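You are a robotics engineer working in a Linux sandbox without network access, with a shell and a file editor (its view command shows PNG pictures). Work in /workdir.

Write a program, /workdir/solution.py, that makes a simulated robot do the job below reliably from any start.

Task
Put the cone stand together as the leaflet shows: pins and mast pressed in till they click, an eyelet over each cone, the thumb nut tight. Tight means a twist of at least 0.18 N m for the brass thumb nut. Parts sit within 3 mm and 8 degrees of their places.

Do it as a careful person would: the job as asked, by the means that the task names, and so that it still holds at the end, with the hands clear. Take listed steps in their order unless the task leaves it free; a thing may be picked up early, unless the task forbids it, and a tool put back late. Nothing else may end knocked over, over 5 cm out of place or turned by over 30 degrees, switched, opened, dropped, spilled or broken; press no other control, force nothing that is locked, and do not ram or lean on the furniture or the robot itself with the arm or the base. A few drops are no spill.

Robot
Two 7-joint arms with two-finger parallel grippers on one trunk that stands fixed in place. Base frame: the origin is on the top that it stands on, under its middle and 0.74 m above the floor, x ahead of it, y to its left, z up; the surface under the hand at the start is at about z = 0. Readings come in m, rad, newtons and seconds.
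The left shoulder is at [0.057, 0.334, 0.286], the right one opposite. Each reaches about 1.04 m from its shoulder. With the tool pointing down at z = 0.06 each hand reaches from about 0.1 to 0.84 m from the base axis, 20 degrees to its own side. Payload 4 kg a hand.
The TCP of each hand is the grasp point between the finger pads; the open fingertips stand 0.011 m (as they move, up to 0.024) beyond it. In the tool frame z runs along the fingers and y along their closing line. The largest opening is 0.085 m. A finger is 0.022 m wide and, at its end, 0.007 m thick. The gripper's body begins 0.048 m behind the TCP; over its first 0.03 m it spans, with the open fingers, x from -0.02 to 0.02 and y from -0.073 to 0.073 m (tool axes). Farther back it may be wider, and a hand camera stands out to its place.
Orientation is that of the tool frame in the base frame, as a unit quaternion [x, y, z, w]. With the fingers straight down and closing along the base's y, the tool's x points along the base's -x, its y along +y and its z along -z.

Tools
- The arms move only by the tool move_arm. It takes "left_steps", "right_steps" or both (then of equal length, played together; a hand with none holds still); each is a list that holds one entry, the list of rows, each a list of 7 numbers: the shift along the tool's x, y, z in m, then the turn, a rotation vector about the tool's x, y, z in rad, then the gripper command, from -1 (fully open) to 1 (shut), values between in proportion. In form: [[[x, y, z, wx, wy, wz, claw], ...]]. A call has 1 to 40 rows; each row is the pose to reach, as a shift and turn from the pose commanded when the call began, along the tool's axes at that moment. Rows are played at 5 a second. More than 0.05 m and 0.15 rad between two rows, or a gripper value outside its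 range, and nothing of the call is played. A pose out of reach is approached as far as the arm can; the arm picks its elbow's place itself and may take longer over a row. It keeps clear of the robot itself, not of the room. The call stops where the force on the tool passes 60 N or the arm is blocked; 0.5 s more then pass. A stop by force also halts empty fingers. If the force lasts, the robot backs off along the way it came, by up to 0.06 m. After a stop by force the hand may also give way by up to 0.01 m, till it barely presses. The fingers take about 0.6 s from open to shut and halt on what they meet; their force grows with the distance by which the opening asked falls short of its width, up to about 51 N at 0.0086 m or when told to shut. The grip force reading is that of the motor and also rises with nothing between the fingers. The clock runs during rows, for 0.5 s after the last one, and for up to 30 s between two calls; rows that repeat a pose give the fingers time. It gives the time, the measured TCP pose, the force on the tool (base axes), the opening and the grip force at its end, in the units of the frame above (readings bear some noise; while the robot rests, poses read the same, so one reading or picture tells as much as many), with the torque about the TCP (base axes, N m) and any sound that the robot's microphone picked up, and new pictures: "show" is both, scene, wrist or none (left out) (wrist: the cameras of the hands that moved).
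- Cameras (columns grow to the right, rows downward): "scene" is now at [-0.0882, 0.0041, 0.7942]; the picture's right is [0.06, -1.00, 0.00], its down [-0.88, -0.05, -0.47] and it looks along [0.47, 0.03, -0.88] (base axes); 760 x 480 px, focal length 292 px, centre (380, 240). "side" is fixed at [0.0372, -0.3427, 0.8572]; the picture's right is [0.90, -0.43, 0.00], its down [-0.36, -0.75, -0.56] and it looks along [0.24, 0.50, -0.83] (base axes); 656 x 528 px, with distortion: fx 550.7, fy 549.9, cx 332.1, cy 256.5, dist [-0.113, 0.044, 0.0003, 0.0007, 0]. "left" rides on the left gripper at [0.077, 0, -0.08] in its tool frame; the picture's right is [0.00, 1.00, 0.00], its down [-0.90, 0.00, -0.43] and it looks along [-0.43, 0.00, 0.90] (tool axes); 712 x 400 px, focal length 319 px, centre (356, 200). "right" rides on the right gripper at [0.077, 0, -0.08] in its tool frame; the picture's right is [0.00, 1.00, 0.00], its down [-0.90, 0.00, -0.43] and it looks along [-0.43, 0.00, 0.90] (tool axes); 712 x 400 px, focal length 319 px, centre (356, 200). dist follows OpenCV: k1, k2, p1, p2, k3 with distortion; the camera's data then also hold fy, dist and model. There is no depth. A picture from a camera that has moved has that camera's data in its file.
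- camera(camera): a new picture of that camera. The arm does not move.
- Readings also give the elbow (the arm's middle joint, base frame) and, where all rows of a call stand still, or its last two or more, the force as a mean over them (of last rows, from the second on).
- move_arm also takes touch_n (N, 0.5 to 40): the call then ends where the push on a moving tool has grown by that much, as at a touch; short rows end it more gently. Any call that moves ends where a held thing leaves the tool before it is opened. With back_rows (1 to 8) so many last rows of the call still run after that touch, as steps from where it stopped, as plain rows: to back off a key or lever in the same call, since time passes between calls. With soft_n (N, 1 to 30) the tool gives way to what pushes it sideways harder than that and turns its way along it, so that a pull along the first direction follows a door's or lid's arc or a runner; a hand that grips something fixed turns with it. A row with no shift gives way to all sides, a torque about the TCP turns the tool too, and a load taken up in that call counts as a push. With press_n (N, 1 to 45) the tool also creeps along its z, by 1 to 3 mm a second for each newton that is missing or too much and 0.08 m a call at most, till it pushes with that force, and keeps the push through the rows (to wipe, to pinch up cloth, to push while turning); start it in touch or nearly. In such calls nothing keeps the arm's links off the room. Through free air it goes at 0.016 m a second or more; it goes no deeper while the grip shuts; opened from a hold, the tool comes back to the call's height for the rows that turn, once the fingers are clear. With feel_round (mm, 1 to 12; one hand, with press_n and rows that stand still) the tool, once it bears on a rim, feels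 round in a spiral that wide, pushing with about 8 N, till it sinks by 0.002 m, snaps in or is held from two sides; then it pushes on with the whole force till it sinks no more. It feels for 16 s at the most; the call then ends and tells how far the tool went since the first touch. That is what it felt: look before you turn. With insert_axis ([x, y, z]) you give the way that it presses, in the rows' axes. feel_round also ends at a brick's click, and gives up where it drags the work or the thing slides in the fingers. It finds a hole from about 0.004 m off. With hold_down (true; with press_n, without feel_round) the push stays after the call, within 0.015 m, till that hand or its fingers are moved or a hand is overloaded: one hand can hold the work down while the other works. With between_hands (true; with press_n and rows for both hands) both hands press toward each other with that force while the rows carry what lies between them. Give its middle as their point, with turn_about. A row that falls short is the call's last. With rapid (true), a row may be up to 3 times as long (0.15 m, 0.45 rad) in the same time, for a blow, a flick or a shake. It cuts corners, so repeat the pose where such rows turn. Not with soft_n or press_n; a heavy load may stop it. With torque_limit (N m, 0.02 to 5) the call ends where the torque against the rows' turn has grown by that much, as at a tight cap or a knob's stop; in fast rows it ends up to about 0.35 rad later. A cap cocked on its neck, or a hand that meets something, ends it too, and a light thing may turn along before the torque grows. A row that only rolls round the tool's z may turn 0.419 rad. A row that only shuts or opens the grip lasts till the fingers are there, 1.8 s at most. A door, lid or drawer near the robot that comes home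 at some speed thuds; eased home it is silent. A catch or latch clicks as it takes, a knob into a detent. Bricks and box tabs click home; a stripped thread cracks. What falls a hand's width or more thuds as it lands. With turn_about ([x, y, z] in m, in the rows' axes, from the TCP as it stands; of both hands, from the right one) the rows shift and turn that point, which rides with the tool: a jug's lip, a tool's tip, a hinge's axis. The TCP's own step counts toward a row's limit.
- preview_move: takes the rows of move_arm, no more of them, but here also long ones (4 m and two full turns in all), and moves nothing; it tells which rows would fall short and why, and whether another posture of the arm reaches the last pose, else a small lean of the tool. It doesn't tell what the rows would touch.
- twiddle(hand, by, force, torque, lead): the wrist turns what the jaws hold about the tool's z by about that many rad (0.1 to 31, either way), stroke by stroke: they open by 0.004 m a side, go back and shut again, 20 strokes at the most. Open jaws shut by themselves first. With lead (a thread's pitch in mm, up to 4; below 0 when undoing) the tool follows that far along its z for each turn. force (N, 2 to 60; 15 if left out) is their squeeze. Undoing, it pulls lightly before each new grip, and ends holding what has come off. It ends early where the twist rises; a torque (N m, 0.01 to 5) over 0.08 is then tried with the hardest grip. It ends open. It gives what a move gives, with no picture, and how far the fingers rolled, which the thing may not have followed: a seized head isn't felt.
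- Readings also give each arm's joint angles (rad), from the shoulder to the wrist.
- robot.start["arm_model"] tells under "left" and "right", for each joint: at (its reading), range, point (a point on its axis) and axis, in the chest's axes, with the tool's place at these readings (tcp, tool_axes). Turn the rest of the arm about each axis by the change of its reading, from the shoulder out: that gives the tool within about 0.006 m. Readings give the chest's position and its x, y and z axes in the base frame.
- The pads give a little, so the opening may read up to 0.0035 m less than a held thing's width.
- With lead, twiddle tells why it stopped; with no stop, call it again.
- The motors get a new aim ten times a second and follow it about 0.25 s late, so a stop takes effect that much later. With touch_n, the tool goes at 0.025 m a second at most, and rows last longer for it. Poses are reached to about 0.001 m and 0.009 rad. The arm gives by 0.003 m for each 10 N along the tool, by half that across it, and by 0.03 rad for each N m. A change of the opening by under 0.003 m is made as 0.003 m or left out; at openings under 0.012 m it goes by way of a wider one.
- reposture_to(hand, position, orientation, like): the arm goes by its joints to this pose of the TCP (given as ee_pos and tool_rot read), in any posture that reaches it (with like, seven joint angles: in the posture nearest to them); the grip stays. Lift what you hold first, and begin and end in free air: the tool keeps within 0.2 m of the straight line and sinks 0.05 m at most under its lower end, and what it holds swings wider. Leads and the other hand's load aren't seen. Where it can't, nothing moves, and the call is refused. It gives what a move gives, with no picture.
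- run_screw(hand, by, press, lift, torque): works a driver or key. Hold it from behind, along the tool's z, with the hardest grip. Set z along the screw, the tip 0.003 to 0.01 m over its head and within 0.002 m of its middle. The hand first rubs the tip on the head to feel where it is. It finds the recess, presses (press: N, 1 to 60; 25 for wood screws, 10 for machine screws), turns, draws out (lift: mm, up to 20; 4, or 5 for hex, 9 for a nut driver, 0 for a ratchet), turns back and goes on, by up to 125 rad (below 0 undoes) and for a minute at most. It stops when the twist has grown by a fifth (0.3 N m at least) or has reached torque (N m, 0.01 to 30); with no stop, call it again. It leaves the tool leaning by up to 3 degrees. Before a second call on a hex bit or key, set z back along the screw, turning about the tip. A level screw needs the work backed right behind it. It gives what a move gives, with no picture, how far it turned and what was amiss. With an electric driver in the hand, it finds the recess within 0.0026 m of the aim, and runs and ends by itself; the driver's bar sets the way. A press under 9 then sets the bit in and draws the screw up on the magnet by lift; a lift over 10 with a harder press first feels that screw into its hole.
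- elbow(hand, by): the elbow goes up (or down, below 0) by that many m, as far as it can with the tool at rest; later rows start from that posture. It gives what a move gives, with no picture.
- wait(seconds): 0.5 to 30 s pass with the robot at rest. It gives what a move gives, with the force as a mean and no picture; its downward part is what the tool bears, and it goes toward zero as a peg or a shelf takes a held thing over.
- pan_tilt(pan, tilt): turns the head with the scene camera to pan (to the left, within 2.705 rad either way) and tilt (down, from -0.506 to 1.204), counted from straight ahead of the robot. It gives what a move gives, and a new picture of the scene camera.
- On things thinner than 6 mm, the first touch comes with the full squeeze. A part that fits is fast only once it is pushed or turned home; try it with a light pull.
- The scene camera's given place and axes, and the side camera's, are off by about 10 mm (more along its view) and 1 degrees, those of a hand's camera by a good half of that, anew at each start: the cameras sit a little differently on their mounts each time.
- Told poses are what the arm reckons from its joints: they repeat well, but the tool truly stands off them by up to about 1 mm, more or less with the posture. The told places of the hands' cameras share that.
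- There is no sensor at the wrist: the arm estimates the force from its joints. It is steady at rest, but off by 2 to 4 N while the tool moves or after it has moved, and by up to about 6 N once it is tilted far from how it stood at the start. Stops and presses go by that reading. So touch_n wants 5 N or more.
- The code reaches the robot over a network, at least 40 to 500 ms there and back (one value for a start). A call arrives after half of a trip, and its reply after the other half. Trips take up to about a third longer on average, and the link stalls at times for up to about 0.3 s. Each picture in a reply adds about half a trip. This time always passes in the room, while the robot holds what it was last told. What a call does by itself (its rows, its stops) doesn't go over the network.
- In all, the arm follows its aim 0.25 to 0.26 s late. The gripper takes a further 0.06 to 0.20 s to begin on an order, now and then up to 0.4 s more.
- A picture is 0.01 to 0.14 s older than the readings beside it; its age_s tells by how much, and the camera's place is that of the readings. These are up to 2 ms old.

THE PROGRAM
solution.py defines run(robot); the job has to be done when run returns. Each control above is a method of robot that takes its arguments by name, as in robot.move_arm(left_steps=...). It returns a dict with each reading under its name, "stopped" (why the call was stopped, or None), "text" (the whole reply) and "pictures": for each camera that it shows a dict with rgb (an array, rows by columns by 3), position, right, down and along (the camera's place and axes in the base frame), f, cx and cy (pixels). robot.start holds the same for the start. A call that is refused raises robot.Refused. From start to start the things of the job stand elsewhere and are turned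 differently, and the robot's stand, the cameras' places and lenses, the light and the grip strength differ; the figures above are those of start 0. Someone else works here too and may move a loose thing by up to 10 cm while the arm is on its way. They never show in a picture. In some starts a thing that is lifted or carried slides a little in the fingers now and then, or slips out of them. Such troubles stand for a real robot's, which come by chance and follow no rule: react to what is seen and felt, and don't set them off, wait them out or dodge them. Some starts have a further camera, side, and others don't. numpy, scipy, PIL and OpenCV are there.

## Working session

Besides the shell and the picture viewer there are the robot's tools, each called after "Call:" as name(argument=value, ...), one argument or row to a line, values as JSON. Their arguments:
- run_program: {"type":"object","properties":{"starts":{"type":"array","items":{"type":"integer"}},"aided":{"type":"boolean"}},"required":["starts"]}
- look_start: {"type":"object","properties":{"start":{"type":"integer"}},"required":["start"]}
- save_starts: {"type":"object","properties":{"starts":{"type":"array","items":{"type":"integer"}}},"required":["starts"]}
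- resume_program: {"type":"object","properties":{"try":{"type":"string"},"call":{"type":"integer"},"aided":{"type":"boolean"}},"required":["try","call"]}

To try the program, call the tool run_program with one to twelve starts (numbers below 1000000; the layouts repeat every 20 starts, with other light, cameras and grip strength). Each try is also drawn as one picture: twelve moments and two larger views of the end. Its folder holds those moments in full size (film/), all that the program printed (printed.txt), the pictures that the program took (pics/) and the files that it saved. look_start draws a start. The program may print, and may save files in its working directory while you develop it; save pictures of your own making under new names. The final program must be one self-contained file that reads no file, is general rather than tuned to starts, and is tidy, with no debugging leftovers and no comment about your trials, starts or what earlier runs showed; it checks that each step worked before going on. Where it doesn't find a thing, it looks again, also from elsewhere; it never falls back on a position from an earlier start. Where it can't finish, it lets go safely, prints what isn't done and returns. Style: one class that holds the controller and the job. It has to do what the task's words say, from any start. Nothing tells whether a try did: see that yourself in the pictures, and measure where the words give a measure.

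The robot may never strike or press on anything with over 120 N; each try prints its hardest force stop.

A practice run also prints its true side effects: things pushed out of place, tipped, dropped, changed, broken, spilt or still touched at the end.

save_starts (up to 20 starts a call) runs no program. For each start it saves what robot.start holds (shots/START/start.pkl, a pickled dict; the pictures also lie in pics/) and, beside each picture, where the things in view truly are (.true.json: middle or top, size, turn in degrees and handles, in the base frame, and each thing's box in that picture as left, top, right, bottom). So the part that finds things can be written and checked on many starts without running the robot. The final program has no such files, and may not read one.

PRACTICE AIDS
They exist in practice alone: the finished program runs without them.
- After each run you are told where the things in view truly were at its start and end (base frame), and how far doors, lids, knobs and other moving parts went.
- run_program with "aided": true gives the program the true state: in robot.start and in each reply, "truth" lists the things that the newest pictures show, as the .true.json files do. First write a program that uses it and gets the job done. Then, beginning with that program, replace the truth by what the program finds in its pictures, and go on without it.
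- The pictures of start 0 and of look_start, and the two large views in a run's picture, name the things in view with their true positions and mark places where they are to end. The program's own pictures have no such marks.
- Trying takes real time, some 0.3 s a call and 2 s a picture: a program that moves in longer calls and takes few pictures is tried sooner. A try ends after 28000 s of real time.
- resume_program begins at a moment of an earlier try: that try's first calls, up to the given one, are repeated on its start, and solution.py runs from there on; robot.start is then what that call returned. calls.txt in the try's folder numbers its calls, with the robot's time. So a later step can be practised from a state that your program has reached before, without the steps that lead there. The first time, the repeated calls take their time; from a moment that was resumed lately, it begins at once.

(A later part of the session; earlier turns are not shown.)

```bash
cd /workdir && cat dev/c_arm.py dev/e_motion.py
```

```text
# ---------------------------------------------------------------- the arms and the room that they take

HANDS = ("left", "right")
FULL_OPENING = 0.085
UPPER_ARM, FOREARM, WRIST = 0.421, 0.314, 0.309
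TOOL_DOWN = np.diag([-1.0, 1.0, -1.0, 1.0])
SWIVELS = np.array([0, 0.4, -0.4, 0.8, -0.8, 1.2, -1.2])
LINK_BALLS, INNER_BALLS = 21, 10
# Where an idle hand may wait, from its shoulder. The right one has the room's corner beside it.
RESTING_PLACES = {"left": [(x, y) for x in (0.02, 0.12, 0.22, 0.3) for y in (0.02, 0.14, 0.25)],
                  "right": [(x, y) for x in (0.15, 0.22, 0.3) for y in (-0.12, -0.04, 0.04, 0.12)]}


def other_hand(hand):
    return HANDS[hand == "left"]


def clicked(reply):
    heard = [line for line in reply["text"].splitlines() if line.startswith("heard")]
    return any(sound in line for line in heard for sound in ("snap", "click"))


def make_arm(start, hand):
    model, chest, tool = start["arm_model"][hand], np.eye(4), np.eye(4)
    chest[:3, :3], chest[:3, 3] = np.transpose(start["chest axes"]), start["chest position"]
    tool[:3, :3] = Rotation.from_matrix(np.transpose(model["tool_axes"])).as_matrix()
    tool[:3, 3] = model["tcp"]
    return Rec(at=np.array(model["at"]), limits=np.array(model["range"]), tool=chest @ tool,
               points=carry(chest, [*model["point"], model["tcp"]]),
               axes=unit(np.array(model["axis"]) @ chest[:3, :3].T))


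def unfold(arm, joints):
    """For postures (n, 7): the joints' points and axes, and the tool's poses."""
    turn = np.tile(np.eye(3), (len(joints), 1, 1))
    points, axes = [np.tile(arm.points[0], (len(joints), 1))], []
    for i, axis in enumerate(arm.axes):
        axes.append(turn @ axis)
        turn = turn @ Rotation.from_rotvec(axis * (joints[:, i:i + 1] - arm.at[i])).as_matrix()
        points.append(points[-1] + turn @ (arm.points[i + 1] - arm.points[i]))
    tools = np.tile(np.eye(4), (len(joints), 1, 1))
    tools[:, :3, :3], tools[:, :3, 3] = turn @ arm.tool[:3, :3], points[-1]
    return np.stack(points[:7], 1), np.stack(axes, 1), tools


def plain_postures(arm, goals):
    """Rough postures for these tool poses, with the elbow straight above the arm's line."""
    wrist = goals[:, :3, 3] - WRIST * goals[:, :3, 2] - arm.points[1]
    joints = np.zeros((len(goals), 7))
    joints[:, 0] = arm.axes[0, 2] * np.arctan2(wrist[:, 1], wrist[:, 0])
    joints[:, 3] = bend = np.arccos(np.clip(
        (norm(wrist) ** 2 - UPPER_ARM ** 2 - FOREARM ** 2) / (2 * UPPER_ARM * FOREARM), -0.9, 0.98))
    joints[:, 1] = (np.arctan2(norm(wrist[:, :2]), wrist[:, 2])
                    - np.arctan2(FOREARM * np.sin(bend), UPPER_ARM + FOREARM * np.cos(bend)))
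    joints[:, 5] = np.pi - joints[:, 1] - bend
    _, axes, tools = unfold(arm, joints)
    now, wanted = tools[:, :3, 0], goals[:, :3, 0]
    joints[:, 6] = np.arctan2((np.cross(now, wanted) * axes[:, 6]).sum(1), (now * wanted).sum(1))
    return joints


def solve(arm, goals, swivel, guess=None):
    """Postures for these tool poses with the third joint at `swivel`, and which of them can be had."""
    joints = plain_postures(arm, goals) if guess is None else np.tile(guess, (len(goals), 1))
    free = [0, 1, 3, 4, 5, 6]
    for _ in range(16):
        joints[:, 2] += np.clip(swivel - joints[:, 2], -0.15, 0.15)
        points, axes, tools = unfold(arm, joints)
        turn = Rotation.from_matrix(goals[:, :3, :3] @ tools[:, :3, :3].swapaxes(1, 2)).as_rotvec()
        error = np.c_[goals[:, :3, 3] - tools[:, :3, 3], 0.2 * turn]
        slope = np.concatenate([np.cross(axes, tools[:, None, :3, 3] - points), 0.2 * axes], 2)[:, free]
        step = np.linalg.solve(slope @ slope.swapaxes(1, 2) + 1e-4 * np.eye(6), slope @ error[..., None])
        joints[:, free] += np.clip(step[..., 0], -0.4, 0.4)
    joints = wrap(joints)
    spare = np.array([0.05, 0.05, 0.05, 0.025, 0.05, 0.05, 0.15]) if guess is None else 0
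    within = (joints > arm.limits[:, 0] + spare) & (joints < arm.limits[:, 1] - spare)
    return joints, within.all(1) & (norm(error) < MM)


def tip_depth(opening):
    """How far the fingertips stand beyond the TCP."""
    return np.sqrt(0.0571 ** 2 - (opening / 2 - 0.005) ** 2) - 0.0323


def balls(low, high, radius):
    """Spheres (x, y, z, radius) that fill a box given in mm."""
    axes = [np.linspace(a + radius, b - radius, 1 + int(np.ceil((b - a - 2 * radius) / (1.3 * radius) - 0.01)))
            for a, b in zip(low, high)]
    return np.stack(np.meshgrid(*axes, [radius]), -1).reshape(-1, 4) * MM


def hand_balls(opening):
    half, tip = opening / MM / 2, tip_depth(opening) / MM
    finger = np.vstack([balls((-12, half, tip - 40), (12, half + 13, tip), 6.5),
                        balls((-19, half, tip - 66), (19, half + 35, tip - 34), 16)])
    return np.vstack([finger, finger * [1, -1, 1, 1],
                      balls((-20, -66 - half / 5, -105), (20, 66 + half / 5, -48), 20),
                      balls((-40, -40, -180), (40, 40, -70), 40),
                      balls((35, -48, -152), (80, 48, -114), 19),
                      balls((38, -20, -113), (109, 20, -73), 20),
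                      balls((-57, -16, -116), (-37, 16, -74), 10)])


def arm_balls(arm, joints, riders):
    """Spheres round the links, from the foot out, and those that ride on the tool: (n, m, 4)."""
    points, _, tools = unfold(arm, joints)
    line = [points[:, 0] * [1, 1, 0.2], points[:, 1], points[:, 3], points[:, 5], points[:, 6]]
    links = np.stack([a + t * (b - a) for a, b, count in zip(line, line[1:], (4, 8, 6, 3))
                      for t in np.arange(count) / count], 1)
    radii = np.r_[[0.052] * 4, [0.062] * 2, [0.052] * 5, [0.062] * 3, [0.05] * 6, 0.046, riders[:, 3]]
    places = np.concatenate([links, riders[:, :3] @ tools[:, :3, :3].swapaxes(1, 2) + tools[:, None, :3, 3]], 1)
    return np.concatenate([places, np.tile(radii[:, None], (len(joints), 1, 1))], 2)


def gap_to_body(spheres, body, pose, enough=0.08):
    """The least gap between each set of spheres (n, m, 4) and a body."""
    local, radii = carry(inverse(pose), spheres[..., :3]), spheres[..., 3]
    gap = np.full(radii.shape, enough)
    near = norm(local - body.middle) - body.radius - radii < enough
    for solid in body.solids:
        outside = (local[near] @ solid.planes[:, :3].T - solid.planes[:, 3]).max(1, initial=-np.inf)
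        gap[near] = np.minimum(gap[near], outside - radii[near])
    return gap.min(1)


def gap_between(first, second):
    """The least gap between sets of spheres (n, m, 4) and (n or 1, k, 4)."""
    a, b = first[..., :3], second[..., :3]
    squares = (a * a).sum(2)[:, :, None] + (b * b).sum(2)[:, None] - 2 * a @ b.swapaxes(1, 2)
    return (np.sqrt(np.maximum(squares, 0)) - first[:, :, None, 3] - second[:, None, :, 3]).min((1, 2))


def grip_of(kind, tilt=0.0):
    """The tool's pose in the frame of an upright part that it grips, tilted about its closing line."""
    tips = frame((0, 0, kind.tips + 11 * MM * abs(np.sin(tilt))), (0, tilt, 0))
    return tips @ TOOL_DOWN @ frame((0, 0, -tip_depth(kind.width)))


def turns_of(pose, sides):
    return [pose @ upright((0, 0, 0), 2 * np.pi * i / sides) for i in range(sides)]


class ConeStandJob:
    """Drives the robot and puts the cone stand together.

    `things` holds where each thing is: its pose on a carrier (the base, the block or a hand) or,
    without one, in the robot's base frame. A step that goes wrong raises RuntimeError.
    """

    def __init__(self, robot):
        self.robot = robot
        self.state = dict(robot.start)
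        self.arms = {hand: make_arm(robot.start, hand) for hand in HANDS}
        self.claw = {hand: -1.0 for hand in HANDS}
        self.aims = {}
        self.mounts = {}
        self.things = {}
        self.shunned = []
        self.done = []
        self.busy = None

    # ------------------------------------------------------------ the robot's controls

    def call(self, control, **arguments):
        try:
            reply = getattr(self.robot, control)(**arguments)
        except self.robot.Refused as refusal:
            raise RuntimeError(f"{control} was refused: {refusal}") from refusal
        self.state.update(reply)
        return reply

    def tool(self, hand):
        return frame(self.state[hand + "_ee_pos"], Rotation.from_quat(self.state[hand + "_tool_rot"]).as_rotvec())

    def joints(self, hand):
        return np.array(self.state[hand + "_joint angles"])

    def play(self, hand, rows, **options):
        steps = [[[float(value) for value in (*row, self.claw[hand])] for row in rows]]
        return self.call("move_arm", **{hand + "_steps": steps}, **options)

    def set_fingers(self, hand, opening):
        claw = float(np.clip(1 - 2 * opening / FULL_OPENING, -1, 1))
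        if claw != self.claw[hand]:
            self.claw[hand] = claw
            self.play(hand, np.zeros((2, 6)))

    def glide(self, hand, goal, step=0.02, **options):
        """Moves the tool straight to a pose. Rows count from the last aim, where that is known."""
        change = inverse(self.aims.pop(hand, self.tool(hand))) @ goal
        way = np.r_[change[:3, 3], turn_of(change)]
        count = int(np.clip(np.ceil(max(norm(way[:3]) / step, norm(way[3:]) / 0.08)), 1, 39))
        reply = self.play(hand, np.minimum(np.arange(1, count + 2) / count, 1)[:, None] * way, **options)
        if not reply["stopped"] and distance(self.tool(hand), goal) < 1.5 * MM:
            self.aims[hand] = goal
        self.check_load(hand)
        return reply

    def reach(self, hand, goal):
        """Moves straight through free air, and makes sure that the tool got there."""
        for _ in range(3):
            if hand in self.aims and distance(self.aims[hand], goal) < 0.2 * MM:
                return
            if self.glide(hand, goal)["stopped"]:
                break
        if distance(self.tool(hand), goal) > 3 * MM:
            self.shunned.append((hand, goal))
            raise RuntimeError(f"the {hand} hand fell short of its aim")

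    def press(self, hand, force, rows=np.zeros((8, 6)), **options):
        """Pushes straight down with that force; tells whether a click was heard."""
        self.aims.pop(hand, None)
        down = [float(value) for value in -self.tool(hand)[2, :3]]
        reply = self.play(hand, rows, press_n=force, insert_axis=down, **options)
        self.check_load(hand)
        return clicked(reply)

    # ------------------------------------------------------------ where things are

    def place_of(self, name):
        if name in HANDS:
            return self.tool(name)
        thing = self.things[name]
        return thing.pose if thing.on is None else self.place_of(thing.on) @ thing.pose

    def riders(self, carrier):
        return [name for name, thing in self.things.items() if thing.on == carrier]

    def check_load(self, hand):
        for name in self.riders(hand):
            if self.state[hand + "_width"] < 0.5 * PARTS[name].width:
                self.things[name] = Rec(on=None, pose=self.place_of(name), lost=True)
                raise RuntimeError(f"the {name} slipped out of the fingers")

    def tool_balls(self, hand, opening=None):
        """Spheres round a hand and what it holds, in the tool's frame."""
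        spheres = [hand_balls(self.state[hand + "_width"] if opening is None else opening)]
        for name in self.riders(hand):
            points = carry(self.things[name].pose, PARTS[name].body.edges[::8, :3])
            spheres.append(np.c_[points, np.full(len(points), 2 * MM)])
        return np.vstack(spheres)

    def gaps(self, hand, joints, riders, without=()):
        """For postures (n, 7), the gap to each thing in the room, to the robot and to the table."""
        spheres = arm_balls(self.arms[hand], joints, riders)
        bodies = [(HEAD_POST, np.eye(4)), (WALL, self.place_of("leaflet"))]
        bodies += [(PARTS[name].body, self.place_of(name)) for name, thing in self.things.items()
                   if name not in ("leaflet", *without) and thing.on not in HANDS and not thing.lost]
        other = other_hand(hand)
        if other in without:
            idle = arm_balls(self.arms[other], np.zeros((1, 7)), riders)[:, :INNER_BALLS + 3]
        else:
            idle = arm_balls(self.arms[other], self.joints(other)[None], self.tool_balls(other))
        return np.column_stack([*[gap_to_body(spheres, *body) for body in bodies],
                                gap_between(spheres, idle) - 0.01,
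                                gap_between(spheres[:, LINK_BALLS:], spheres[:, :INNER_BALLS]),
                                gap_to_body(spheres[:, INNER_BALLS:], TABLE, np.eye(4)) + 0.02])

    # ------------------------------------------------------------ choosing postures and ways

    def stance(self, hand, poses, riders, without=(), lifts=(0,), costs=0.0):
        """Of these tool poses, the one that leaves most room on the way straight down to it."""
        arm, count = self.arms[hand], (len(SWIVELS), len(poses), len(lifts))
        goals = np.array([shifted(pose, lift * UP) for pose in poses for lift in lifts] * len(SWIVELS))
        joints, possible = solve(arm, goals, np.repeat(SWIVELS, len(poses) * len(lifts)))
        joints, usable = joints.reshape(*count, 7), possible.reshape(count).all(2)
        usable &= np.ptp(joints, axis=2).max(2) < 1.5
        usable &= [not any(h == hand and distance(pose, bad) < 0.03 + max(lifts) and distance(pose, bad, level=True) < 0.03
                           for h, bad in self.shunned) for pose in poses]
        if not usable.any():
            return Rec(cost=np.inf)
        gaps = self.gaps(hand, joints[usable].reshape(-1, 7), riders, without)
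        gaps = gaps.reshape(usable.sum(), len(lifts), -1).min(1)
        cost = np.full(count[:2], np.inf)
        cost[usable] = np.where(gaps.min(1) > MM, 3 * (np.clip(1 - gaps / 0.03, 0, 1) ** 2).sum(1), np.inf)
        cost += (costs + 0.5 * np.abs(SWIVELS)[:, None] + 0.08 * np.abs(joints[:, :, 0] - self.joints(hand)).max(2)
                 + np.clip(np.abs(joints[:, :, 0, 6]) - 2.3, 0, 1) + 3 * np.clip(-0.2 - joints[..., 1].min(2), 0, 1)
                 + 4 * np.clip(1.0 - joints[..., 3].min(2), 0, 1))
        swivel, best = np.unravel_index(cost.argmin(), cost.shape)
        return Rec(cost=cost.min(), hand=hand, index=best, pose=poses[best], swivel=SWIVELS[swivel],
                   joints=joints[swivel, best])

    def room_on_way(self, hand, first, last):
        """The least gap on each of these ways by the joints."""
        ways = first[:, None] + np.linspace(0, 1, 20)[:, None] * (last - first)[:, None]
        return self.gaps(hand, ways.reshape(-1, 7), self.tool_balls(hand)).reshape(len(ways), -1).min(1)

    def route(self, hand, goal, swivel):
        """A free way to a pose, as low as is safe: how far to rise first, and the postures to pass."""
        arm, now, lifts = self.arms[hand], self.joints(hand), np.array([0, 0.03, 0.06, 0.1, 0.14, 0.19])
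        first, can_rise = solve(arm, np.array([shifted(self.tool(hand), lift * UP) for lift in lifts]), now[2], now)
        last, can_end = solve(arm, np.array([shifted(goal, lift * UP) for lift in lifts]), swivel)
        first[0], can_rise[0] = now, True
        up, down = np.nonzero(can_rise[:, None] & can_end)
        if len(up) == 0:
            return None
        room = self.room_on_way(hand, first[up], last[down])
        best = np.argmin(lifts[up] + lifts[down] + 30 * np.clip(0.035 - room, 0, 1))
        way = Rec(rise=lifts[up[best]], drop=lifts[down[best]], postures=[last[down[best]]], room=room[best])
        if way.room < 0.025:
            ends = [np.flatnonzero(possible) for possible in (can_rise, can_end)]
            up, down = [end[np.argmax(np.minimum(self.gaps(hand, joints[end], self.tool_balls(hand)).min(1), 0.04))]
                        for end, joints in zip(ends, (first, last))]
            detours = (first[up] + last[down]) / 2 + np.array(
                [(swing, pitch, 0, bend, 0, -pitch - bend, roll * (last[down, 6] - first[up, 6]))
                 for swing in (0, 0.35, -0.35, 0.7, -0.7) for pitch, bend in ((0, 0), (-0.2, 0), (-0.3, 0.3), (0.15, -0.5))
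                 for roll in (0, 0.5, -0.5)])
            detours = detours[(np.abs(detours) < arm.limits[:, 1] - 0.05).all(1) & (detours[:, 1] > -0.35)]
            if len(detours):
                room = np.minimum(self.room_on_way(hand, first[up] + 0 * detours, detours),
                                  self.room_on_way(hand, detours, last[down] + 0 * detours))
                best = np.argmax(np.minimum(room, 0.035))
                if room[best] > way.room + 5 * MM:
                    way = Rec(rise=lifts[up], drop=lifts[down], postures=[detours[best], last[down]], room=room[best])
        return way if way.room > 4 * MM else None

    def travel(self, hand, goal, swivel):
        """Goes to a pose: straight up, across by the joints, and straight down."""
        way = self.route(hand, goal, swivel)
        self.shunned.append((hand, goal))
        if way is None:
            raise RuntimeError(f"the {hand} hand has no free way")
        if way.rise:
            self.reach(hand, shifted(self.tool(hand), way.rise * UP))
        self.aims.pop(hand, None)
        for posture, pose in zip(way.postures, unfold(self.arms[hand], np.array(way.postures))[2]):
            self.call("reposture_to", hand=hand, position=pose[:3, 3].tolist(), like=posture.tolist(),
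                      orientation=Rotation.from_matrix(pose[:3, :3]).as_quat().tolist())
        self.shunned.pop()
        if distance(self.tool(hand), pose) < 1.5 * MM:
            self.aims[hand] = pose
        self.check_load(hand)
        self.reach(hand, goal)

    def make_room(self, hand, postures):
        """Takes the other arm out of the way of these postures, and of the way to them."""
        other, now, self.busy = other_hand(hand), self.joints(hand), hand
        ways = np.vstack([np.linspace(now, posture, 5) for posture in postures])
        needed = arm_balls(self.arms[hand], ways, hand_balls(FULL_OPENING)[::3]).reshape(1, -1, 4)
        arm, riders = self.arms[other], self.tool_balls(other)
        if gap_between(arm_balls(arm, self.joints(other)[None], riders)[:, INNER_BALLS:], needed)[0] > 0.09:
            return
        shoulder = arm.points[0]
        poses = np.array([upright((shoulder[0] + x, shoulder[1] + y, z), yaw) @ TOOL_DOWN
                          for x, y in RESTING_PLACES[other] for z in (0.34, 0.42) for yaw in np.arange(6) * np.pi / 3])
        room = gap_between(arm_balls(arm, solve(arm, poses, 0)[0], riders)[:, INNER_BALLS:], needed)
        rest = self.stance(other, poses, riders, costs=20 * np.clip(0.16 - room, 0, 1))
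        if rest.cost < np.inf:
            self.travel(other, rest.pose, rest.swivel)
```

```bash
cd /workdir && cat dev/f_look.py dev/g_job.py dev/stub.py dev/tail_dev.py
```

```text
    # ------------------------------------------------------------ looking for things

    def survey(self):
        """Finds every thing in the pictures of the start, and looks round for those that they miss."""
        views = [self.view_of(camera, self.robot.start["pictures"][camera]) for camera in ("scene", *HANDS)]
        for name in SOUGHT:
            self.search(name, views)
        for name in SOUGHT:
            self.find(name)

    def lookouts(self, near):
        """Pictures from elsewhere: the head's, then the hands' from above, those nearest to a place first."""
        yield self.look("scene")
        if "leaflet" not in self.things:
            pan, tilt = self.state["head pan, tilt"]
            for turn, nod in ((0, -0.3), (-0.5, -0.1), (0.5, -0.1), (0, 0)):
                yield self.view_of("scene", self.call("pan_tilt", pan=pan + turn, tilt=tilt + nod)["pictures"]["scene"])
            return
        places = carry(self.place_of("leaflet"), [(x, y, 0) for x in (0, 0.2, -0.2, 0.36, -0.36) for y in (-0.24, -0.4)])
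        if near is not None:
            places = [near, near, *sorted(places, key=lambda place: norm(place - near))]
        hands = [hand for hand in HANDS if not self.riders(other_hand(hand))]
        last = None
        for place in places:
            poses = np.array([upright((*(place[:2] + offset), 0.28), yaw) @ TOOL_DOWN
                              for offset in ((0, 0), (0.08, 0)) for yaw in np.arange(12) * np.pi / 6])
            costs = np.array([2.0 * (last is not None and distance(pose, last) < 0.12) + 10 * norm(pose[:2, 3] - place[:2])
                              for pose in poses])
            plan = min((self.stance(hand, poses, self.tool_balls(hand), (other_hand(hand),), costs=costs) for hand in hands),
                       key=lambda plan: plan.cost)
            if plan.cost < np.inf:
                try:
                    self.make_room(plan.hand, [plan.joints[0]])
                    self.travel(plan.hand, plan.pose, plan.swivel)
                except RuntimeError as trouble:
                    print(f"Can't look from there: {trouble}.")
                    continue
                last = plan.pose
                yield self.look(plan.hand)
                yield self.look("scene")

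    def find(self, name):
        """Makes sure that the thing's place is known."""
        while name in self.things and self.things[name].on in PARTS:
            name = self.things[name].on
        thing = self.things.get(name)
        if thing is None or thing.lost:
            for view in self.lookouts(None if thing is None else thing.pose[:3, 3]):
                if self.search(name, [view]):
                    return
            raise RuntimeError(f"the {name} isn't to be seen")

    def calibrate(self, hand):
        """Learns how the hand's camera really sits, from views of the base all round."""
        self.set_fingers(hand, FULL_OPENING)
        views = []
        rolls = np.array([2.3, 0.8, -0.8, -2.3]) * (1 if self.joints(hand)[6] > 0 else -1)
        for roll, wanted in zip(rolls, (0.25, 0.13, 0.21, 0.13)):
            self.find("base")
            poses = np.array([upright((*self.place_of("base")[:2, 3], height), yaw) @ TOOL_DOWN
                              for height in (0.13, 0.17, 0.21, 0.25) for yaw in np.arange(18) * np.pi / 9])
            costs = np.abs(solve(self.arms[hand], poses, 0)[0][:, 6] - roll) + 10 * np.abs(poses[:, 2, 3] - wanted)
            plan = self.stance(hand, poses, self.tool_balls(hand), (other_hand(hand),), costs=costs)
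            if plan.cost == np.inf:
                raise RuntimeError(f"the {hand} hand can't get over the base")
            self.make_room(hand, [plan.joints[0]])
            self.travel(hand, plan.pose, plan.swivel)
            views.append(self.look(hand))
            if not self.spot("base", views[-1]):
                return
        self.adjust_mount(hand, views)

    # ------------------------------------------------------------ taking a part

    def seat_of(self, name):
        return self.place_of("base") @ STEPS[name].seat

    def seat_stance(self, hand, name, grip):
        """The best way for a hand with this grip to put the part in its place."""
        part, turns = STEPS[name], turns_of(self.seat_of(name), STEPS[name].sides)
        rise = part.entry - part.seat[2, 3] + 0.04
        poses = np.array([turn @ grip for turn in turns])
        costs = 0.0
        if name == "thumb nut":
            costs = np.abs(solve(self.arms[hand], poses, 0)[0][:, 6] - 1.0 * self.arms[hand].axes[6, 2])
        return self.stance(hand, poses, hand_balls(part.opening), (name, other_hand(hand)), (0, rise / 2, max(rise, 0.09)), costs)

    def choose_grasp(self, name):
        """The hand and the grip that suit both the place where the part is and where it goes."""
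        part, plans = STEPS[name], []
        for tilt in (0, 0.25, -0.25, 0.5, -0.5):
            grip = grip_of(part, tilt)
            for hand in HANDS:
                plan = self.stance(hand, [turn @ grip for turn in turns_of(self.place_of(name), part.sides)],
                                   hand_balls(part.opening), (name, other_hand(hand)), (0, 0.03, 0.07, 0.12))
                if plan.cost < np.inf:
                    plan.grip, plan.seat = grip, self.seat_stance(hand, name, grip)
                    plan.cost += plan.seat.cost + 20 * abs(tilt) + 1.5 * (hand not in self.mounts) + 1.0 * (hand != self.busy)
                    plans.append(plan)
            if min((plan.cost for plan in plans), default=np.inf) < 4:
                break
        best = min(plans, key=lambda plan: plan.cost, default=Rec(cost=np.inf))
        if best.cost == np.inf:
            raise RuntimeError(f"neither hand can take the {name} and fit it")
        return best

    def close_in(self, name, plan):
        """Comes down over the part, looking on the way. Gives the grasp, or None if the part isn't there."""
        hand, part, grasp = plan.hand, STEPS[name], plan.pose
        self.set_fingers(hand, part.opening)
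        self.travel(hand, shifted(grasp, 0.12 * UP), plan.swivel)
        clear = max(part.body.corners[:, 2].max() - part.tips + 0.012, 0.035)
        for lift in (clear, clear):
            if not self.spot(name, self.look(hand)):
                return None
            grasp = min((turn @ plan.grip for turn in turns_of(self.place_of(name), part.sides)),
                        key=lambda pose: distance(pose, plan.pose))
            if distance(grasp, plan.pose) > 0.02:
                return None
            self.reach(hand, shifted(grasp, lift * UP))
        return grasp

    def pick(self, name):
        part = STEPS[name]
        for _ in range(6):
            self.find(name)
            plan = self.choose_grasp(name)
            hand = plan.hand
            self.make_room(hand, [*plan.joints[[0, -1]], *plan.seat.joints[[0, -1]]])
            if hand not in self.mounts:
                self.calibrate(hand)
                continue
            grasp = self.close_in(name, plan)
            if grasp is not None:
                break
        else:
            raise RuntimeError(f"the {name} is never where it was seen")
        self.lower(hand, grasp)
        if distance(self.tool(hand), grasp) > 3 * MM:
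            raise RuntimeError(f"the fingers met something on their way to the {name}")
        self.set_fingers(hand, 0)
        if abs(self.state[hand + "_width"] - part.width) > 3 * MM:
            raise RuntimeError(f"the fingers didn't close on the {name}")
        inside = inverse(self.tool(hand)) @ self.place_of(name)
        inside[1, 3] = 0
        self.things[name] = Rec(on=hand, pose=inside, lost=False)
        self.glide(hand, shifted(self.tool(hand), 0.055 * UP), 0.01)
        return hand

    def lower(self, hand, goal):
        """Goes down to a pose slowly, and stops at a touch."""
        for _ in range(3):
            reply = self.glide(hand, goal, 4 * MM, touch_n=10)
            if not reply["stopped"] or reply[hand + "_contact_force"][2] > 4:
                return

    # ------------------------------------------------------------ fitting a part

    def line_up(self, hand, name):
        """Brings the held part to just over its place, measuring both in the hand's camera."""
        part = STEPS[name]
        for _ in range(4):
            self.find("base")
            plan = self.seat_stance(hand, name, inverse(self.things[name].pose))
            if plan.cost == np.inf:
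                raise RuntimeError(f"the {hand} hand can't bring the {name} to its place")
            self.make_room(hand, plan.joints[[0, -1]])
            rise = part.entry - part.seat[2, 3]
            self.travel(hand, shifted(plan.pose, (rise + 0.04) * UP), plan.swivel)
            for attempt in range(5):
                view = self.look(hand)
                self.measure_load(name, view)
                if not self.spot("base", view):
                    break
                goal = min((turn @ inverse(self.things[name].pose) for turn in turns_of(self.seat_of(name), part.sides)),
                           key=lambda pose: distance(pose, plan.pose))
                if distance(goal, plan.pose) > 0.04:
                    break
                goal = shifted(goal, (rise + 7 * MM) * UP)
                near = attempt > 0 and distance(self.tool(hand), goal) < 2 * MM
                self.reach(hand, goal)
                if near:
                    return
        raise RuntimeError(f"the {name} couldn't be lined up with its place")

    def height_over_seat(self, name):
        return self.place_of(name)[2, 3] - STEPS[name].seat[2, 3]

    def sink(self, hand, force):
        """Lets the held part down till it bears; tells whether a click was heard."""
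        for _ in range(10):
            before = self.tool(hand)[2, 3]
            if self.press(hand, force):
                return True
            if before - self.tool(hand)[2, 3] < 0.7 * MM:
                break
        return False

    def stir(self, hand, radius):
        """Presses lightly while circling, so that a part that is caught on an edge drops in."""
        angle = np.linspace(0, 6 * np.pi, 36)
        level = radius * np.sin(angle / 6)[:, None] * np.c_[np.cos(angle), np.sin(angle), 0 * angle]
        return self.press(hand, 6, np.c_[level @ self.tool(hand)[:3, :3], np.zeros((36, 3))])

    def set_in(self, hand, name):
        """Gets the lined-up part into or onto its counterpart; tells whether it clicked already."""
        part = STEPS[name]
        depth = part.entry - part.seat[2, 3]
        inside = {"guide bar": 2.5 * MM, "thumb nut": depth + MM}.get(name, depth - 3.5 * MM)
        force = 16 if part.clicks else 7
        if depth > 0.03:
            self.lower(hand, shifted(self.tool(hand), (2 * MM - self.height_over_seat(name)) * UP))
        heard = self.sink(hand, 7) or (part.clicks and self.sink(hand, force))
        for radius in (1.2 * MM, 2.5 * MM):
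            if not heard and self.height_over_seat(name) > inside:
                heard = self.stir(hand, radius) or self.sink(hand, force)
        if not heard and self.height_over_seat(name) > inside:
            heard = self.press(hand, 10, np.zeros((2, 6)), feel_round=5) or self.sink(hand, force)
        if not heard and self.height_over_seat(name) > inside:
            raise RuntimeError(f"the {name} doesn't go in")
        return heard

    def press_home(self, hand):
        """Presses harder and harder till the click; tells whether it came."""
        if any(self.sink(hand, force) for force in (30, 45)):
            return True
        self.press(hand, 45, np.zeros((3, 6)))
        return clicked(self.glide(hand, shifted(self.tool(hand), -0.022 * UP), MM))

    def let_go(self, hand, name):
        """Opens the fingers and takes them up clear of the part."""
        part = STEPS[name]
        self.things[name] = Rec(on=None, pose=self.place_of(name), lost=False)
        self.set_fingers(hand, part.opening)
        self.reach(hand, shifted(self.tool(hand), (part.body.corners[:, 2].max() - part.tips + 0.025) * UP))

    def screw_down(self, hand):
        """Runs the nut down its stud and tightens it; gives the largest twist that was felt."""
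        self.things["thumb nut"] = Rec(on="base", pose=STEPS["thumb nut"].seat, lost=False)
        self.aims.pop(hand, None)
        for _ in range(6):
            if "twist" in (self.call("twiddle", hand=hand, by=31, force=25, torque=0.25, lead=1.0)["stopped"] or ""):
                break
        twists, opening = [], STEPS["thumb nut"].width + 0.01
        self.set_fingers(hand, opening)
        stroke = np.linspace(0, 1, 13)[1:, None] * [0, 0, 0, 0, 0, 0.7]
        if self.joints(hand)[6] * self.arms[hand].axes[6, 2] < -1.9:
            self.play(hand, -stroke[3::4])
        while len(twists) < 2 or (max(twists) < 0.22 and len(twists) < 6):
            self.set_fingers(hand, 0)
            loaded = self.play(hand, stroke)[hand + "_moment"][2]
            self.set_fingers(hand, opening)
            twists.append(loaded - self.state[hand + "_moment"][2])
            self.play(hand, -stroke[3::4])
        return max(twists)

    def fit(self, name):
        hand, part = self.pick(name), STEPS[name]
        self.line_up(hand, name)
        heard = self.set_in(hand, name)
        if part.clicks and not heard:
            heard = self.press_home(hand)
        if part.clicks:
            self.press(hand, 3)
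        if name == "thumb nut":
            print("twist", self.screw_down(hand))
        self.let_go(hand, name)
        self.things[name] = Rec(on="base", pose=part.seat, lost=False)
        self.confirm(name, hand, heard)

    def run(self):
        self.survey()
        for name in STEPS:
            self.fit(name)
            self.done.append(name)

    # ---- truth stand-ins (development only)
    def view_of(self, camera, picture, reply=None):
        return Rec(camera=camera, truth=(reply or self.state).get("truth") or [])

    def look(self, camera):
        reply = self.robot.camera(camera=camera)
        return self.view_of(camera, reply["pictures"][camera], reply)

    def true_pose(self, name, views, near=None):
        found = [t for v in views for t in v.truth if t["name"] == TRUE_NAME[name]]
        if not found:
            return None
        t = min(found, key=lambda t: 0 if near is None else norm(np.array(t["centre"]) - near))
        return upright((*t["centre"][:2], t["foot_top_z"][0]), np.radians(t["yaw"]) if PARTS[name].sides != ROUND else 0)

    def search(self, name, views):
        pose = self.true_pose(name, views)
        if pose is None:
            return False
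        if name == "block":
            if "block" not in self.things:
                for rider, local in IN_BLOCK.items():
                    self.things[rider] = Rec(on="block", pose=local, lost=False)
        self.things[name] = Rec(on=None, pose=pose, lost=False)
        return True

    def spot(self, name, view):
        name = self.things[name].on or name
        before = self.place_of(name)
        if self.search(name, [view]):
            if distance(before, self.place_of(name)) > .005:
                print("  !! moved", name, before[:3, 3].round(3), self.place_of(name)[:3, 3].round(3), "t", self.state["time"])
            return True
        self.things[name].lost = True
        return False

    def adjust_mount(self, hand, views):
        self.mounts[hand] = np.eye(4)

    def measure_load(self, name, view):
        now = self.place_of(name)
        found = [t for t in view.truth if t["name"] == TRUE_NAME[name]]
        t = min(found, key=lambda t: norm(np.array(t["centre"]) - now[:3, 3]))
        err = np.array(t["centre"]) - carry(now, PARTS[name].body.middle)
        if norm(err) > .0015 or t["tilt"] > 1:
            print("  !! load", name, (err * 1e3).round(1), "tilt", t["tilt"], "t", self.state["time"])
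        if norm(err) > .0015:
            self.things[name].pose = inverse(self.tool(self.things[name].on)) @ shifted(now, err)

    def confirm(self, name, hand, heard):
        view = self.look(hand)
        pose = self.true_pose(name, [view], self.place_of(name)[:3, 3])
        print(name, hand, "heard" if heard else "", None if pose is None else ((pose[:3, 3] - self.place_of(name)[:3, 3]) * 1e3).round(1), "t", self.state["time"])


TRUE_NAME = {"base": "cone stand base", "red cone": "red thread cone", "gold cone": "gold thread cone", "guide bar": "thread guide bar",
             "thumb nut": "brass thumb nut", "block": "parts block", "leaflet": "cone stand leaflet", "mast": "square mast",
             "first pin": "spool pin", "second pin": "spool pin"}
SOUGHT = ("leaflet", "base", "block", "red cone", "gold cone", "guide bar", "thumb nut")


import pickle, sys, time, traceback


class Spy:
    """Development only: logs calls and saves pictures."""
    def __init__(self, robot):
        self.r, self.start, self.Refused, self.n, self.k = robot, robot.start, robot.Refused, 0, 0
        self.log = open("log.txt", "w", buffering=1)
        self.job = None
        self.cpu = time.process_time()

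    def stack(self):
        return [f.name for f in traceback.extract_stack() if f.name not in ("run", "call", "wrapped", "stack", "<module>", "play", "<genexpr>", "_run_code", "_run_module_as_main", "fit")][-5:]

    def __getattr__(self, name):
        def wrapped(**kw):
            self.k += 1
            cpu = time.process_time() - self.cpu
            try:
                rep = getattr(self.r, name)(**kw)
            except self.Refused as e:
                print(self.k, name, "REFUSED", e, kw, file=self.log)
                raise
            self.cpu = time.process_time()
            st = "/".join(self.stack())
            if name in ("camera", "pan_tilt"):
                cam = kw.get("camera", "scene")
                self.n += 1
                pic = dict(rep["pictures"][cam])
                pic["rgb"] = cv2.imencode(".png", np.ascontiguousarray(pic["rgb"], np.uint8))[1]
                job = self.job
                pickle.dump(dict(pic=pic, camera=cam, state={k: v for k, v in job.state.items() if k not in ("pictures", "truth", "text")},
                                 truth=rep.get("truth"), tag=st, things={k: vars(v) for k, v in job.things.items()}, mounts=job.mounts, done=job.done, call=self.k),
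                            open(f"shot{self.n:03d}.pkl", "wb"))
                print(self.k, f"cpu {cpu:.1f} shot", self.n, cam, st, file=self.log)
                return rep
            h = kw.get("hand") or ("left" if "left_steps" in kw else "right")
            opts = {k: v for k, v in kw.items() if k in ("press_n", "touch_n", "feel_round")}
            extra = [l for l in rep["text"].splitlines() if not l.startswith(("left", "right", "chest", "head", "time", "pictures", "truth"))]
            like = ""
            if "like" in kw:
                like = f"dq {np.abs(np.array(kw['like']) - rep[h + '_joint angles']).max():.2f} q {rep[h + '_joint angles']}"
            print(self.k, f"t {rep['time']:.0f} cpu {cpu:.1f}", st, name, h[0], opts or "", rep[h + "_ee_pos"], "w", rep[h + "_width"], "F", rep[h + "_contact_force"], "Mz", rep[h + "_moment"][2], like, " | ".join(extra)[:260], file=self.log)
            return rep
        return wrapped


def run(robot):
    spy = Spy(robot)
    pickle.dump({k: v for k, v in robot.start.items()}, open("start.pkl", "wb"))
    spy.job = ConeStandJob(spy)
    try:
        spy.job.run()
    except RuntimeError as e:
        print("FAILED", e, "t", spy.job.state["time"], "call", spy.k)
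        for cam in ("scene", "left", "right"):
            spy.camera(camera=cam)
```

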